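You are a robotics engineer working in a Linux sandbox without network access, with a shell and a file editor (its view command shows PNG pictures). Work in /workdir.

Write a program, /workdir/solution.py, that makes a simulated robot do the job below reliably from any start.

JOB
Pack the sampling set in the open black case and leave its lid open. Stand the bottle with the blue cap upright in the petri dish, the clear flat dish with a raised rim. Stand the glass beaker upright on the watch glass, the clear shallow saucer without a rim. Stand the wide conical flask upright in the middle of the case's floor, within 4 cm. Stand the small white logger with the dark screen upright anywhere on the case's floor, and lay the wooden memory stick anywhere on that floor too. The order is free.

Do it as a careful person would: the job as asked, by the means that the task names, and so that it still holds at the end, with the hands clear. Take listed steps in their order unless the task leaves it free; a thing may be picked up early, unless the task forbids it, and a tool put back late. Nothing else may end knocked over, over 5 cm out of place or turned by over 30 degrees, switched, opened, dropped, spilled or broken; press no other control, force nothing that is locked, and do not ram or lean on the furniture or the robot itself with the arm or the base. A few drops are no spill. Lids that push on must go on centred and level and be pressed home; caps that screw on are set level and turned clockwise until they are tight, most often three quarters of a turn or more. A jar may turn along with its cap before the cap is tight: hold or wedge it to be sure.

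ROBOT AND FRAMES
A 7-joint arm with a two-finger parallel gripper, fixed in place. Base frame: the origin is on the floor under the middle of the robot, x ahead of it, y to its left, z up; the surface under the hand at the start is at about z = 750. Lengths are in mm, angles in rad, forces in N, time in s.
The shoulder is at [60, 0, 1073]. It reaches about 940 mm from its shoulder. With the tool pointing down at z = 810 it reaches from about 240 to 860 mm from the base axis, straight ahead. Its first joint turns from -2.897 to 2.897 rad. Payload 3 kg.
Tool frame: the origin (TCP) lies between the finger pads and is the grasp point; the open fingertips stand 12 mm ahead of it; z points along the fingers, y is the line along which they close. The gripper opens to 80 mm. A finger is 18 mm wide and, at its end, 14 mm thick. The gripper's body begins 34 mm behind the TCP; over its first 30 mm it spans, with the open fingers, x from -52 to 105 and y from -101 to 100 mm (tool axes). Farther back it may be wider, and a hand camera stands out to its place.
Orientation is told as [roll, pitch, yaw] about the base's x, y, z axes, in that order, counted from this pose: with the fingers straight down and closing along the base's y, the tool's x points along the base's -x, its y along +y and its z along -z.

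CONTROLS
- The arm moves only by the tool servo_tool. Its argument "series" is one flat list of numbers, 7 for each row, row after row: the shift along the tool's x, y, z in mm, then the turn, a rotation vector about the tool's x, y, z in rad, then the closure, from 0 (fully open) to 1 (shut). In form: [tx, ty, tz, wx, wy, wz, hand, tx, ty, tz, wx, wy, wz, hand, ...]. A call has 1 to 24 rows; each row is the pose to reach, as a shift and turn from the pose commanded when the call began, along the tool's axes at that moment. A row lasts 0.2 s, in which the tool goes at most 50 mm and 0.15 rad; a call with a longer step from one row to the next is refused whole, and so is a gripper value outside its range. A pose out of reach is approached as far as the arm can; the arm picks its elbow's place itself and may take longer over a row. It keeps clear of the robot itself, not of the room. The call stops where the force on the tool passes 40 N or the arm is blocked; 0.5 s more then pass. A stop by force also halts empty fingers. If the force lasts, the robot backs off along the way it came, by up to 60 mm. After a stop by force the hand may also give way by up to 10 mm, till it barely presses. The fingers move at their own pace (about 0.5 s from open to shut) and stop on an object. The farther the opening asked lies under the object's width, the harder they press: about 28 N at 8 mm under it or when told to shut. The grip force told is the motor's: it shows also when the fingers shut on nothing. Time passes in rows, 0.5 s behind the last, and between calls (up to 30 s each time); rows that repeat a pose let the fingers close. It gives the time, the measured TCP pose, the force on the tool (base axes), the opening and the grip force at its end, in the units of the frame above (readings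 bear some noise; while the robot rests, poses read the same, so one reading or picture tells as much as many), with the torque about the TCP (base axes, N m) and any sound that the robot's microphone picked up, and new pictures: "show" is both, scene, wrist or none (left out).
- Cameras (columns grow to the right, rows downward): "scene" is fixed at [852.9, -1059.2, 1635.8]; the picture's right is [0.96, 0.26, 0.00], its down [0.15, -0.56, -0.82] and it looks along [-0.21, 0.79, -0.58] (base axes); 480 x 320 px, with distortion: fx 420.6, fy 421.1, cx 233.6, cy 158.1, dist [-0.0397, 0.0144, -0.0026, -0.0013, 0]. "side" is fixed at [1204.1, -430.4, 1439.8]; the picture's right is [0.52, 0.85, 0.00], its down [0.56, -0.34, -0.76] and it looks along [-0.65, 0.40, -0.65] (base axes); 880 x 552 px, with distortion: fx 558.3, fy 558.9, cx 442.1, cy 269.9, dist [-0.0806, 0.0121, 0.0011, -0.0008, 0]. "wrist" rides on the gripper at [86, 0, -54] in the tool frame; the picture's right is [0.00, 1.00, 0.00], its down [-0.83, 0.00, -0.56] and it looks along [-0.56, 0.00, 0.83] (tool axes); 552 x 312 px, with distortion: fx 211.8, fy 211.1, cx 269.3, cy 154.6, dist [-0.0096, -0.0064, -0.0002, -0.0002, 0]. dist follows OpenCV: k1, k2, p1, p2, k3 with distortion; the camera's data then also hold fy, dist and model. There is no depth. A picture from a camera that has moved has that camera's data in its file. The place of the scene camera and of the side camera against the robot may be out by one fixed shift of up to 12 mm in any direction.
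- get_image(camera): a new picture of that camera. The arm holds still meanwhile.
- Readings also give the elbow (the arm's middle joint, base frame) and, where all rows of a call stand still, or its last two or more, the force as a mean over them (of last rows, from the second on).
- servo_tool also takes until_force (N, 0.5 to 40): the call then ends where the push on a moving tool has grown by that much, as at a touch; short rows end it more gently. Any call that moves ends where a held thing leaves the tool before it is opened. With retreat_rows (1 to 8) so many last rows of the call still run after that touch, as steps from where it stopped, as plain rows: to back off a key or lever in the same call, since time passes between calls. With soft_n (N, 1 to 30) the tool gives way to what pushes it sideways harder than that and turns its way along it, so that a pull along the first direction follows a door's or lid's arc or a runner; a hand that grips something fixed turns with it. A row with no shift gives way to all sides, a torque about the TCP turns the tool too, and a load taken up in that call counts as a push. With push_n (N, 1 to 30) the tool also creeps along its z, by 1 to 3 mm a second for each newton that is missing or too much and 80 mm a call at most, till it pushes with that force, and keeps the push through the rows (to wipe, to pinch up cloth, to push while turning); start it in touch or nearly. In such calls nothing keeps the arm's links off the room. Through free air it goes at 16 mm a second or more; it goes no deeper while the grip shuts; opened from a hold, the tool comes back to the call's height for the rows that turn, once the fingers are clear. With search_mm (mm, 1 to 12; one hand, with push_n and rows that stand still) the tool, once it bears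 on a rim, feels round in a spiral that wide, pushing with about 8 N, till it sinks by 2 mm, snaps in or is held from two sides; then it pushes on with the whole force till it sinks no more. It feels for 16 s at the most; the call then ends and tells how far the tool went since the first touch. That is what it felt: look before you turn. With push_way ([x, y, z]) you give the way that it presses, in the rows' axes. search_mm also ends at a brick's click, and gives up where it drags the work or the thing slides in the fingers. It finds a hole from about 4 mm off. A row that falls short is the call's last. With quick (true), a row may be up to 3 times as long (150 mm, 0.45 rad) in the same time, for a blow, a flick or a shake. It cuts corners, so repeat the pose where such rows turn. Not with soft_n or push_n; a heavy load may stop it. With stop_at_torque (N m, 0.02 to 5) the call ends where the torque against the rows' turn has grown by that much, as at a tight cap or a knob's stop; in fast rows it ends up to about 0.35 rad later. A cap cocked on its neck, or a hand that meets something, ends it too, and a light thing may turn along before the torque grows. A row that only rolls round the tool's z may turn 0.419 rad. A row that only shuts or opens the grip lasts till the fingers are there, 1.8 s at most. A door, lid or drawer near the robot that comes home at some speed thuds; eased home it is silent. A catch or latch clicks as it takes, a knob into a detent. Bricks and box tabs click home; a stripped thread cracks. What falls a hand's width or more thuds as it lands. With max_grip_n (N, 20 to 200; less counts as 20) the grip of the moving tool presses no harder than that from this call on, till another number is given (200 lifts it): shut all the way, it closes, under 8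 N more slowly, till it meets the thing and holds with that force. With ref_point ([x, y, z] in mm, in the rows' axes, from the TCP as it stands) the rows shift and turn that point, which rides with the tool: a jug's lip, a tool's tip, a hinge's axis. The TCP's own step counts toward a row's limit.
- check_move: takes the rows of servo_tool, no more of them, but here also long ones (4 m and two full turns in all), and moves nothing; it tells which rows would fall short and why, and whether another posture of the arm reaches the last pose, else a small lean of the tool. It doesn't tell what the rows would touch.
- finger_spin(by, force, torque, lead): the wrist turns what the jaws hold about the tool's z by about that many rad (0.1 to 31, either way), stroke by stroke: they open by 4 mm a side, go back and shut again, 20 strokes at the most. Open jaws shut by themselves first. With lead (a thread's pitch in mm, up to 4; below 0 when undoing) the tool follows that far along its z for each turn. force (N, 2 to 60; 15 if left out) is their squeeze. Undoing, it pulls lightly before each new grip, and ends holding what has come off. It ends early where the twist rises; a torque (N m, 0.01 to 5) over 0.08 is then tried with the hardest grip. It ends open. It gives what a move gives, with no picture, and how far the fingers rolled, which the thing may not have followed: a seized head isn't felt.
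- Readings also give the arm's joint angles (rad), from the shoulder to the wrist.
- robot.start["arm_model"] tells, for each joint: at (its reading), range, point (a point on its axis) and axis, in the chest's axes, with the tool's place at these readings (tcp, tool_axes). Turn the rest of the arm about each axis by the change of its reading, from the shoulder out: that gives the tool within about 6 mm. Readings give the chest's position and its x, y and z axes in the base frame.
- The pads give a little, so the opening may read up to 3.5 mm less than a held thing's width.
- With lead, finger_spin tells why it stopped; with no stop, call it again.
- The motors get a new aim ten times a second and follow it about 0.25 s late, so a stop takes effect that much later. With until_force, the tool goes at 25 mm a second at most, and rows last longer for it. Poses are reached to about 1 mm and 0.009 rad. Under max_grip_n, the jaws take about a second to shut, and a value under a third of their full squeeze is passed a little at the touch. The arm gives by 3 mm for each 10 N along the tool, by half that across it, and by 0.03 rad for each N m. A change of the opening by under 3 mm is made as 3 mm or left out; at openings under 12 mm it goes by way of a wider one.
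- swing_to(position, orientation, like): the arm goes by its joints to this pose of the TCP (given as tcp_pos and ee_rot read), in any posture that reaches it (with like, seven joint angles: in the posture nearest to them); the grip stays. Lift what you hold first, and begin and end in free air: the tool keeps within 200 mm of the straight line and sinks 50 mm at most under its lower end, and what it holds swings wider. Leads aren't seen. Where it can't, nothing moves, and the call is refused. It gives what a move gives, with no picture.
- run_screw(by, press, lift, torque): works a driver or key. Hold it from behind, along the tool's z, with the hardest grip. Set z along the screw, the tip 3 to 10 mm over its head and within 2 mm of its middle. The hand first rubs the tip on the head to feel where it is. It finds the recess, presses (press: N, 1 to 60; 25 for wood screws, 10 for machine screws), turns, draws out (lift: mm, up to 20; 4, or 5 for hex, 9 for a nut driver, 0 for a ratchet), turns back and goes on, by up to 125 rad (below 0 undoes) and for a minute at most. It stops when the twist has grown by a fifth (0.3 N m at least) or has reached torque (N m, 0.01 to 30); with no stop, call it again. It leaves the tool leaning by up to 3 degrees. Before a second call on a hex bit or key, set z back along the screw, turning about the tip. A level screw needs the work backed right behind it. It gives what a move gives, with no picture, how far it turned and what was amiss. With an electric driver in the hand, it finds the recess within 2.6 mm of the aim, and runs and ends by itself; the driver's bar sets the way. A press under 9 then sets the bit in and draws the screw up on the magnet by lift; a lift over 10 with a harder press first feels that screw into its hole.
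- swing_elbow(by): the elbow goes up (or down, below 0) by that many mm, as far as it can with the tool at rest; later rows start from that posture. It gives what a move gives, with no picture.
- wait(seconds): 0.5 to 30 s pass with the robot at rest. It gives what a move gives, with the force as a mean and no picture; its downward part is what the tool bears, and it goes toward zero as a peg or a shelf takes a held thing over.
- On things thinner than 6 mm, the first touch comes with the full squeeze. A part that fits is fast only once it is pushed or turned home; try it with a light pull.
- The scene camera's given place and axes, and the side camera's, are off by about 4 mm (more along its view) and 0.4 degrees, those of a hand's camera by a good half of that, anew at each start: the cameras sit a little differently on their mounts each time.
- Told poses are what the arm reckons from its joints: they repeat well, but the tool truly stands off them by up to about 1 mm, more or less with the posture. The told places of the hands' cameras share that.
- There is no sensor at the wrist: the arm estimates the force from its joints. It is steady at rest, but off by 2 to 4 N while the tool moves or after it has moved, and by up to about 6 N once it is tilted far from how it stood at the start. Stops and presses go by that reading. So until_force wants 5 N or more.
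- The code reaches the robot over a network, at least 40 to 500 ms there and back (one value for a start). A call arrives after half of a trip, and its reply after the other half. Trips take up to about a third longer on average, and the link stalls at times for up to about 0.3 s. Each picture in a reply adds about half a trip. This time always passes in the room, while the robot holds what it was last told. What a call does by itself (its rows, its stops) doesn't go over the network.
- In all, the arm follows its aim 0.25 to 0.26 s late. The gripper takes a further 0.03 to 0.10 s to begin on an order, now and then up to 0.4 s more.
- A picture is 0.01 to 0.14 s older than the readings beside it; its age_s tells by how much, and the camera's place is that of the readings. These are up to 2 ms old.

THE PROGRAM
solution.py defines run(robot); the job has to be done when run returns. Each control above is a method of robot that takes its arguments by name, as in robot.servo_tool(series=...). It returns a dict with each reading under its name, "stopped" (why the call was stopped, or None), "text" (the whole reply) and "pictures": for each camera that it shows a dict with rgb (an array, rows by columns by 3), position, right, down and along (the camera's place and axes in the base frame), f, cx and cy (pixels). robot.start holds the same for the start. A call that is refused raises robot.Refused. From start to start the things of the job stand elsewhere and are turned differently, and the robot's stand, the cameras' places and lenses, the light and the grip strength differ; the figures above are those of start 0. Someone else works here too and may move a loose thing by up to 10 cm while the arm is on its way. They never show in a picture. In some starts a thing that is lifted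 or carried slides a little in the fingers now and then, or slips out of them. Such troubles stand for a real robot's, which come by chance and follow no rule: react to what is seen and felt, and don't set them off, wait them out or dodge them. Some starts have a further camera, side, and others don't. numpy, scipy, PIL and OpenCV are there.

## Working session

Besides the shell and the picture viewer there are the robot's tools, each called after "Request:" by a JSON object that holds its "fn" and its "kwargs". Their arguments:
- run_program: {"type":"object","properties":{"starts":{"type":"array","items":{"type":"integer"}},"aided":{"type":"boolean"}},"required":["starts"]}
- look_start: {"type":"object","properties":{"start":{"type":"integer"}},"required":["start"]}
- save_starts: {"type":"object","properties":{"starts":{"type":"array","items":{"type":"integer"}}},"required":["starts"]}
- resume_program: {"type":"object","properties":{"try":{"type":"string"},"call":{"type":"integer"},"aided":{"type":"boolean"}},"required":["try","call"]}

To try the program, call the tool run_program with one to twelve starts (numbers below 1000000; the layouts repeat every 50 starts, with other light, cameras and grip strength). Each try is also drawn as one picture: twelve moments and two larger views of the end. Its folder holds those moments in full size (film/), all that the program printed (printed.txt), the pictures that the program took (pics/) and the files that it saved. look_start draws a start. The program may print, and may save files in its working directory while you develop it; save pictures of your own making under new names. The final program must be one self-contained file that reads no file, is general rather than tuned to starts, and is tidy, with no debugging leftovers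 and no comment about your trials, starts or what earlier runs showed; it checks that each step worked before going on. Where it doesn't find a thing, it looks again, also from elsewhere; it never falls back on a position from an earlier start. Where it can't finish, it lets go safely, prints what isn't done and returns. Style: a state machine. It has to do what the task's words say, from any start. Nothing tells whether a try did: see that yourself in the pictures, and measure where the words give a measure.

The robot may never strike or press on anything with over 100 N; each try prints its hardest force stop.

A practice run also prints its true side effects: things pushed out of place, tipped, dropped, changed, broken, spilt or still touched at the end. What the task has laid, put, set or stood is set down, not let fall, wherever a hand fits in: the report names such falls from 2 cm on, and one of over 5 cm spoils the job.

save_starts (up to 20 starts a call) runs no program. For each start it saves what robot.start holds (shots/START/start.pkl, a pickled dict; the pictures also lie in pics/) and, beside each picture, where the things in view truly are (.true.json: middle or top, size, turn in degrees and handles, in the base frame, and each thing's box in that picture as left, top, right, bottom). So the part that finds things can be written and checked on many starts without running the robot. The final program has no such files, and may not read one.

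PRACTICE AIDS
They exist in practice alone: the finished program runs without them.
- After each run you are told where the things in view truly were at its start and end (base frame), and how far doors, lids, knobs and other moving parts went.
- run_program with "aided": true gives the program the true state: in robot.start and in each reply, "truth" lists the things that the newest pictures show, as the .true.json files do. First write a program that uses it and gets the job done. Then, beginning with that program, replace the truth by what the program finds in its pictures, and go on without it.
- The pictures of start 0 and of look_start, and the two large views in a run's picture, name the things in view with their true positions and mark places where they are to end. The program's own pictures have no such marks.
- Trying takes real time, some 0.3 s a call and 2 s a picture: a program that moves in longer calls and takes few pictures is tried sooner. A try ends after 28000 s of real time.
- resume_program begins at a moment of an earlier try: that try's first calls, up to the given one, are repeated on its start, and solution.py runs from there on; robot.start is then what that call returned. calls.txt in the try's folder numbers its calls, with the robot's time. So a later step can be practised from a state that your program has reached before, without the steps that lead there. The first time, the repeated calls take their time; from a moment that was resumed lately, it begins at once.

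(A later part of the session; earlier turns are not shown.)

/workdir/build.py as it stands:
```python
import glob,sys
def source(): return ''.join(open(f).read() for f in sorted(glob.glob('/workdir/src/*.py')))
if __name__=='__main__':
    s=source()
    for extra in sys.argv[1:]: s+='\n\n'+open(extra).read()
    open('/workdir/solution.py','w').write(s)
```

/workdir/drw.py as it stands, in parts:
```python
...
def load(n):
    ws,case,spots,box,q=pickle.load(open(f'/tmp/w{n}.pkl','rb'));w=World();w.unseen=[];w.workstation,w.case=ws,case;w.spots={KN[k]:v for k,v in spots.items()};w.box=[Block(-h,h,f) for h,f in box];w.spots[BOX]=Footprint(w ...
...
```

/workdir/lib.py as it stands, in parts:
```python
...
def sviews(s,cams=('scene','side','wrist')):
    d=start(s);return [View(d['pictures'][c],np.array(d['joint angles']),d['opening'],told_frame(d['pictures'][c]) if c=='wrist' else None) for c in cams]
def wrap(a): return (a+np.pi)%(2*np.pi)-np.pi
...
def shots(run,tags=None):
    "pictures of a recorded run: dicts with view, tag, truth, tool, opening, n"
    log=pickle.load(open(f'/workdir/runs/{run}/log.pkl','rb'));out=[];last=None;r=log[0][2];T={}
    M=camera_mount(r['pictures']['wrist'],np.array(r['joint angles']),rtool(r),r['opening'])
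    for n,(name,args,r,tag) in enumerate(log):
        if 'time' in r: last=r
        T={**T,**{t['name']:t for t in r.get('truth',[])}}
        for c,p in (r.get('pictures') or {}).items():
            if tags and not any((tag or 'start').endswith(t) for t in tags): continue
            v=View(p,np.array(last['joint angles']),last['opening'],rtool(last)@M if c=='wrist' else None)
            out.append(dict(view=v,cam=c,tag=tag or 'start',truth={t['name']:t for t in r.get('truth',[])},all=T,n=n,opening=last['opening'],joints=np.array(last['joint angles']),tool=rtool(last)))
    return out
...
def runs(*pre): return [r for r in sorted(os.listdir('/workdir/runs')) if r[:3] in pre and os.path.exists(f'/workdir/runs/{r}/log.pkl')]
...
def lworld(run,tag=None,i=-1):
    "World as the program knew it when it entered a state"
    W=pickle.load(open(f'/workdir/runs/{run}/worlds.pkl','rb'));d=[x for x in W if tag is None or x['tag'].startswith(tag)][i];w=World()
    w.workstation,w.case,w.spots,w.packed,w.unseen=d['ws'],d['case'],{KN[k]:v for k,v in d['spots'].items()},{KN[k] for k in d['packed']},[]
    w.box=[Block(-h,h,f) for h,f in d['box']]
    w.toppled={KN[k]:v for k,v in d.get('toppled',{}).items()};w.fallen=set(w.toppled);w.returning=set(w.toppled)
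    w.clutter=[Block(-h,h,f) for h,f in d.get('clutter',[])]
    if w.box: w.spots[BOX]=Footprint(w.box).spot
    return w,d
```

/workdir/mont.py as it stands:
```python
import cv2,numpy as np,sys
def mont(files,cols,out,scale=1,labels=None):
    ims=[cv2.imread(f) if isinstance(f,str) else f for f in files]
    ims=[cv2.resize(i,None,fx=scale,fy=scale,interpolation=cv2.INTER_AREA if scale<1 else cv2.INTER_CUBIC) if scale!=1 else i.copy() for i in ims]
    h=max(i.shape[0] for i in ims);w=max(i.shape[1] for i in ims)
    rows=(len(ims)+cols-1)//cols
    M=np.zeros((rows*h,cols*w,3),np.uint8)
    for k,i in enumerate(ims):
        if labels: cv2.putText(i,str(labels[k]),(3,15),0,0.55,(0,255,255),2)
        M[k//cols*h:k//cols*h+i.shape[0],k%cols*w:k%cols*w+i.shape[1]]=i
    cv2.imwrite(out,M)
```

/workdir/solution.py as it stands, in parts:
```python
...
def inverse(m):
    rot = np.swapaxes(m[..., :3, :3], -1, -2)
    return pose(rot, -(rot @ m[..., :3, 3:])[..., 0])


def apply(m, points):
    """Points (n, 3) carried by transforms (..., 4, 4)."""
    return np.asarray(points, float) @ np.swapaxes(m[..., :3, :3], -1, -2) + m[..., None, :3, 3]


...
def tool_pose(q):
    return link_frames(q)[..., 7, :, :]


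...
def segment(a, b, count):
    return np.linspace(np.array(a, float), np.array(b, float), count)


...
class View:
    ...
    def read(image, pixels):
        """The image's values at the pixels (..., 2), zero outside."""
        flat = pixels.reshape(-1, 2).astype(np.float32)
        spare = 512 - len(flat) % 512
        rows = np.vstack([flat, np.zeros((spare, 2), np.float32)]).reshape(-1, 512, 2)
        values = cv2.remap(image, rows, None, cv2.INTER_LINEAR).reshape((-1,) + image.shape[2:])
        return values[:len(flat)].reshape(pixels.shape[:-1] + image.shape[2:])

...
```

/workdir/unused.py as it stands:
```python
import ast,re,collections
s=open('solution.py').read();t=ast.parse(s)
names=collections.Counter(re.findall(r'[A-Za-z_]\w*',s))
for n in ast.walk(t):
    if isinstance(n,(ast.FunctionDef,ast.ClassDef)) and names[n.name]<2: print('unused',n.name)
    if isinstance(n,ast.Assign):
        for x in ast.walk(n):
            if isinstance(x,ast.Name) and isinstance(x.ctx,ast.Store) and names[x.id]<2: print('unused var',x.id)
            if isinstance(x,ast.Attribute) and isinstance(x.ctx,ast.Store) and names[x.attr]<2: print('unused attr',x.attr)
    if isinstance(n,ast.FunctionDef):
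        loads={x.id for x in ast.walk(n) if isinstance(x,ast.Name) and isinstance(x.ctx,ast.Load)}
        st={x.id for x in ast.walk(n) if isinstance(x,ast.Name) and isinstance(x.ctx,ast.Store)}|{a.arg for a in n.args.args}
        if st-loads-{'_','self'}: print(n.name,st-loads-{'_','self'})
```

View /workdir/v/a.png

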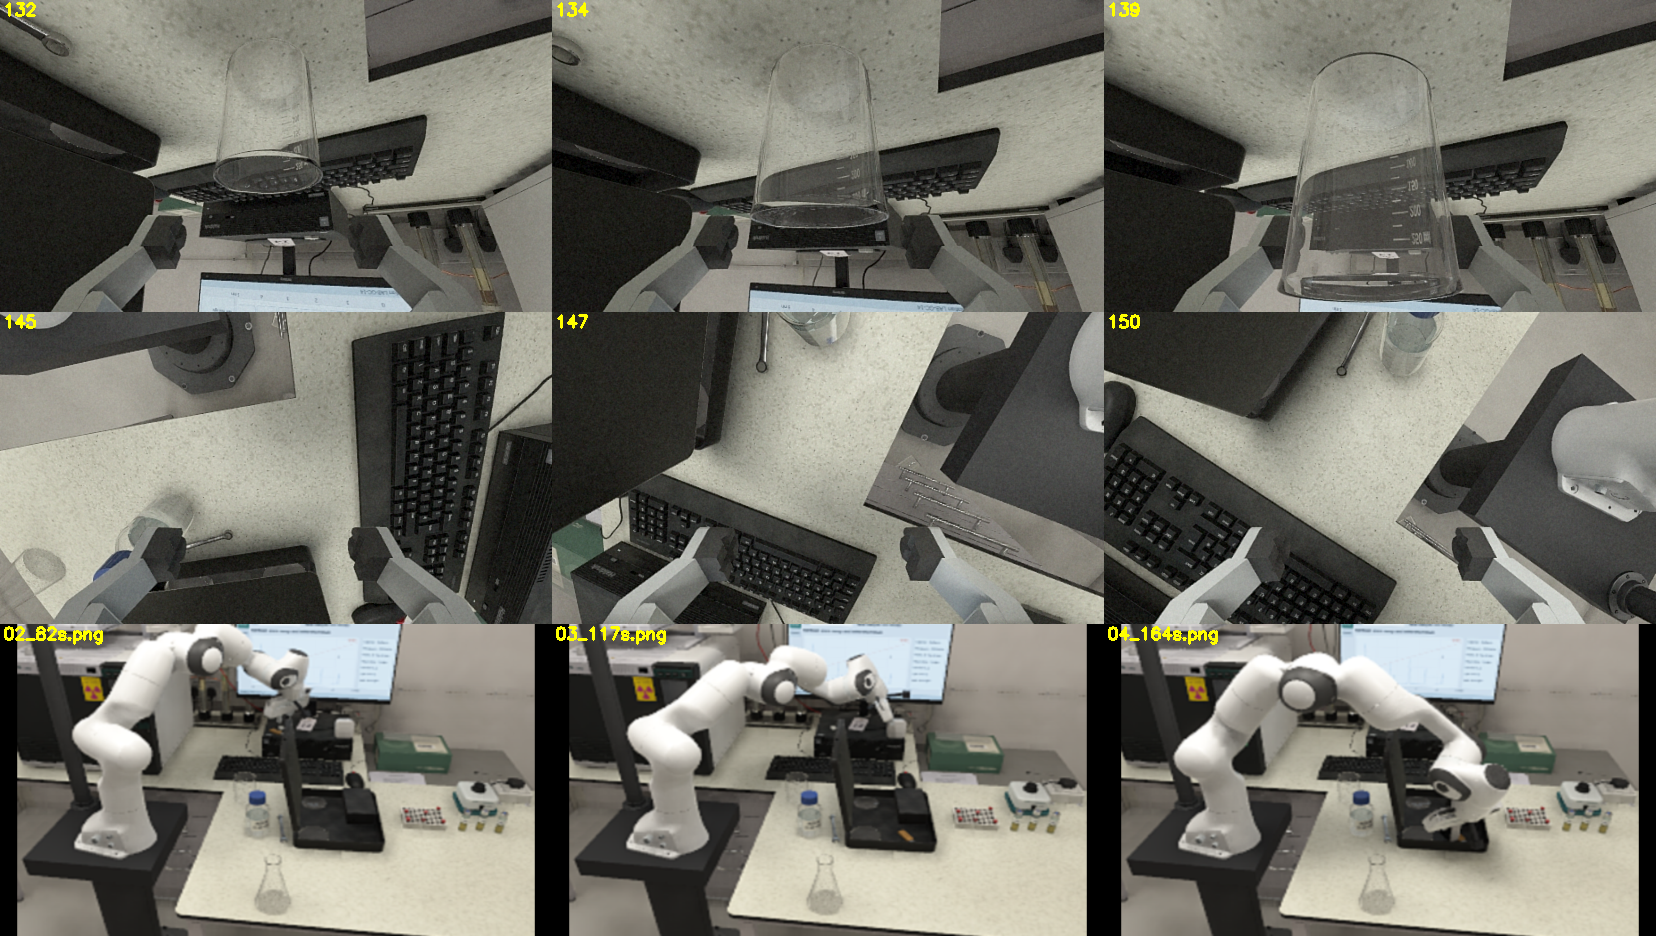

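```bash
cd /workdir && sed -n '/^# The workstation/,/^# The case/p' solution.py; grep -n "^BENCH" solution.py; cat > t53.py <<'E'
from lib import *
import matplotlib;matplotlib.use('Agg')
import matplotlib.pyplot as plt
fig,ax=plt.subplots(1,5,figsize=(20,7));names=['stick','logger','beaker','bottle','flask']
for run in runs('023','024','025','026','029','030','031','032','035'):
    log=pickle.load(open(f'runs/{run}/log.pkl','rb'));W=pickle.load(open(f'runs/{run}/worlds.pkl','rb'));ws=inverse(W[-1]['ws']);last=None
    for n,(name,a,r,tag) in enumerate(log):
        if 'time' not in r: continue
        j=np.array(r['joint angles']);st=r['stopped'] or '' if n else ''
        if tag.startswith('carry') and tag.split()[1] in names:
            p=apply(ws,tool_pose(segment(last,j,8))[:,:3,3]);ax[names.index(tag.split()[1])].plot(p[:,0],p[:,1],'b',lw=.4)
        if 'left the tool' in st:
            p=apply(ws,[r['tcp_pos']])[0];print(run,tag,p.round(),open(f'runs/{run}/log.txt').read().split('SUMMARY')[1][:60]);ax[names.index(tag.split()[1])].plot(p[0],p[1],'ro')
        last=j
for a,n in zip(ax,names): a.plot([-400,-90,-90,600],[-284,-284,-862,-862],'k');a.set_title(n);a.set_aspect(1);a.set_xlim(-300,600);a.set_ylim(-950,250)
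plt.tight_layout();plt.savefig('v/a.png',dpi=75)
E
python t53.py
```

```text
# The workstation's frame lies on the bench at the computer's front left corner, y towards the wall.
COMPUTER_TOP = 96.0
COMPUTER = Block((0, 0, 0), (338, 298, COMPUTER_TOP))
KEYBOARD = Block((-223, -87, 0), (223, 87, 22), flat_pose(74, -119, 0, 0.025))
MONITOR = Block((-150, 0, 0), (480, 62, 385), pose(turn(0, -0.06), (0, 186, 180)))
MONITOR_FOOT = [Cone(COMPUTER_TOP, 107, r, r, pose(at=(182 + x, 195, 0)))
                for x, r in ((-45, 82), (-28, 94), (0, 101), (28, 94), (45, 82))]
PAPER_TAG = Block((120, 68, COMPUTER_TOP), (210, 195, 107))
ANALYSER = Block((-1100, -240, 0), (-350, 420, 460))
WORKSTATION = [
    COMPUTER, MONITOR, *MONITOR_FOOT, ANALYSER,
    Block((-155, -212, 0), (303, -25, 28)),
    Block((300, -202, 0), (400, -22, 38)),
    Block((140, 215, 0), (205, 280, 300)),
    Block((-1100, -140, 460), (-330, 420, 900)),
    Block((-400, 30, 440), (-120, 420, 900)),
    Block((-1100, -180, 603), (-195, 420, 662)),
    Block((-400, 250, 0), (1200, 500, 1000)),
    Block((455, -560, 0), (1200, -140, 45)),
    Block((640, -560, 0), (1200, -140, 130)),
]

# The case's frame lies on the bench under its middle, y towards the hinge.
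303:BENCH_Z = 750.0
304:BENCH = Block((-2000, -2000, -100), (2000, 2000, 0), pose(at=(0, 0, BENCH_Z)))
1829:BENCH_STOPS = [((x, y, 0), (x, y, z)) for x, y, z in (Traceback (most recent call last):
  File "/workdir/t53.py", line 2, in <module>
    import matplotlib;matplotlib.use('Agg')
    ^^^^^^^^^^^^^^^^^
ModuleNotFoundError: No module named 'matplotlib'
```

```bash
cd /workdir && cat > t53.py <<'E'
from lib import *
from mont import mont
names=['stick','logger','beaker','bottle','flask'];I=[np.full((480,360,3),255,np.uint8) for n in names]
px=lambda p:np.column_stack([(np.array(p)[:,0]+300)*.4,(250-np.array(p)[:,1])*.4]).astype(np.int32)
for run in runs('023','024','025','026','029','030','031','032','035'):
    log=pickle.load(open(f'runs/{run}/log.pkl','rb'));W=pickle.load(open(f'runs/{run}/worlds.pkl','rb'));ws=inverse(W[-1]['ws']);last=None
    for n,(name,a,r,tag) in enumerate(log):
        if 'time' not in r: continue
        j=np.array(r['joint angles']);st=r['stopped'] or '' if n else ''
        if tag.startswith('carry') and tag.split()[1] in names:
            p=apply(ws,tool_pose(segment(last,j,8))[:,:3,3]);cv2.polylines(I[names.index(tag.split()[1])],[px(p)],False,(255,0,0))
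        if 'left the tool' in st and tag.split()[1] in names:
            p=apply(ws,[r['tcp_pos']]);print(run,tag,p[0].round(),open(f'runs/{run}/log.txt').read().split('SUMMARY')[1][:50]);cv2.circle(I[names.index(tag.split()[1])],tuple(px(p)[0].tolist()),4,(0,0,255),-1)
        last=j
for a in I: cv2.polylines(a,[px([(-400,-284),(-90,-284),(-90,-862),(600,-862)])],False,(0,0,0),2)
mont(I,5,'v/a.png',1,names)
E
python t53.py
```

```text
023_start242 hoist logger [204.  13. 217.]  woo log bea1 bot2 fla2 581s calls167 stop@hoist l
023_start242 hoist beaker [  63. -377.  130.]  woo log bea1 bot2 fla2 581s calls167 stop@hoist l
024_start226 carry bottle [ 190. -400.  374.]  woo log bea1 bot125!BAD(z737,t91) fla279!BAD(z750
024_start226 hoist flask [ 279. -688.  208.]  woo log bea1 bot125!BAD(z737,t91) fla279!BAD(z750
025_start251 carry logger [355. -93. 242.]  woo log!BAD(z611,t90) bea3 bot1 fla0 755s calls26
025_start263 hoist flask [ 171. -712.  189.]  woo log bea3 bot4 fla1 445s calls152 stop@hoist f
026_start267 hoist flask [ 122. -792.  192.]  woo log bea1 bot3 fla17 718s calls212 push_box bo
026_start268 hoist beaker [  26. -372.  165.]  woo log bea469!BAD(z737,t88) bot4 fla9 832s calls
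029_start281 hoist logger [196.  21. 225.]  woo log bea2 bot1 fla2 666s calls170 moved wooden
029_start287 try_hold logger [293.  91. 176.]  woo log bea3 bot1 fla2 654s calls160 slide@aim st
030_start299 grasp stick [ 26. 117. 137.]  woo log bea1 bot2 fla1 639s calls185 stop@grasp s
030_start299 hoist flask [   2. -708.  178.]  woo log bea1 bot2 fla1 639s calls185 stop@grasp s
032_start312 hoist logger [233.  31. 217.]  woo log bea1 bot1 fla27 679s calls252 push_box bo
032_start312 hoist beaker [ -55. -353.  136.]  woo log bea1 bot1 fla27 679s calls252 push_box bo
032_start317 hoist beaker [ -22. -332.  145.]  woo log bea1 bot1 fla22 579s calls190 push_box bo
```

View /workdir/v/a.png

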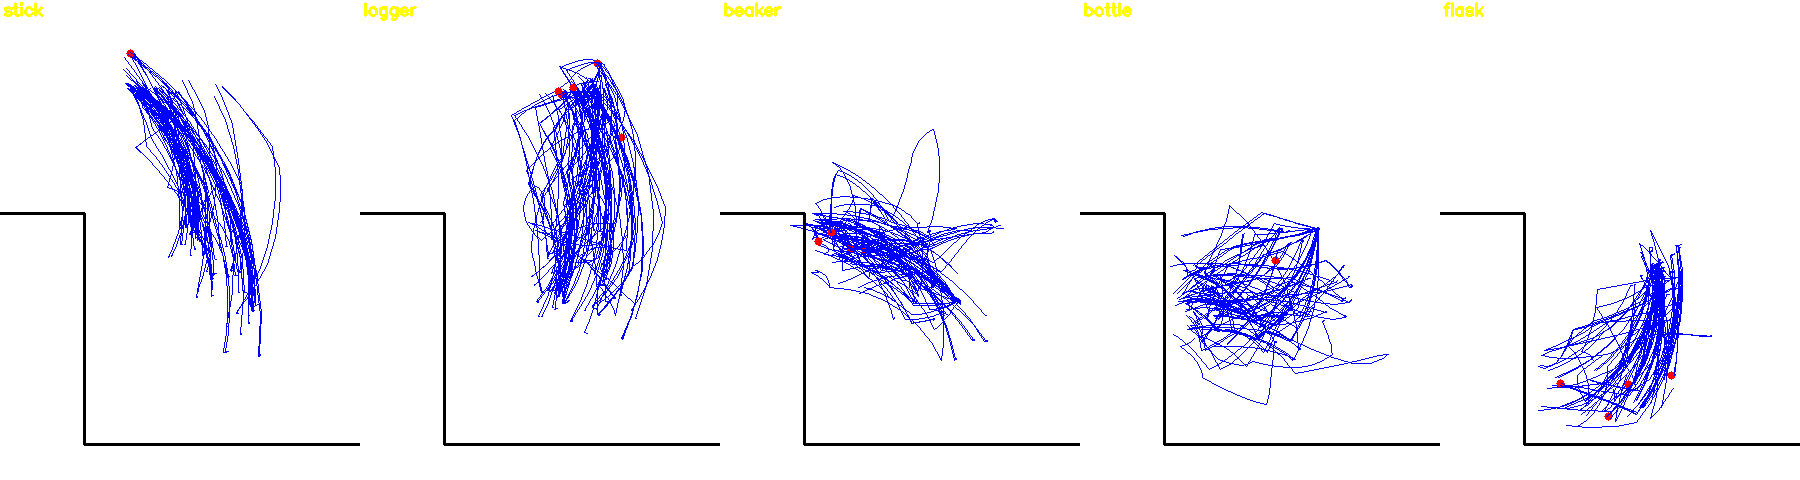

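```bash
cd /workdir && python build.py && python unused.py; awk 'length>120' solution.py | wc -l; python build.py x/dev.py
```

```text
unlike_inside {'middle'}
0
```

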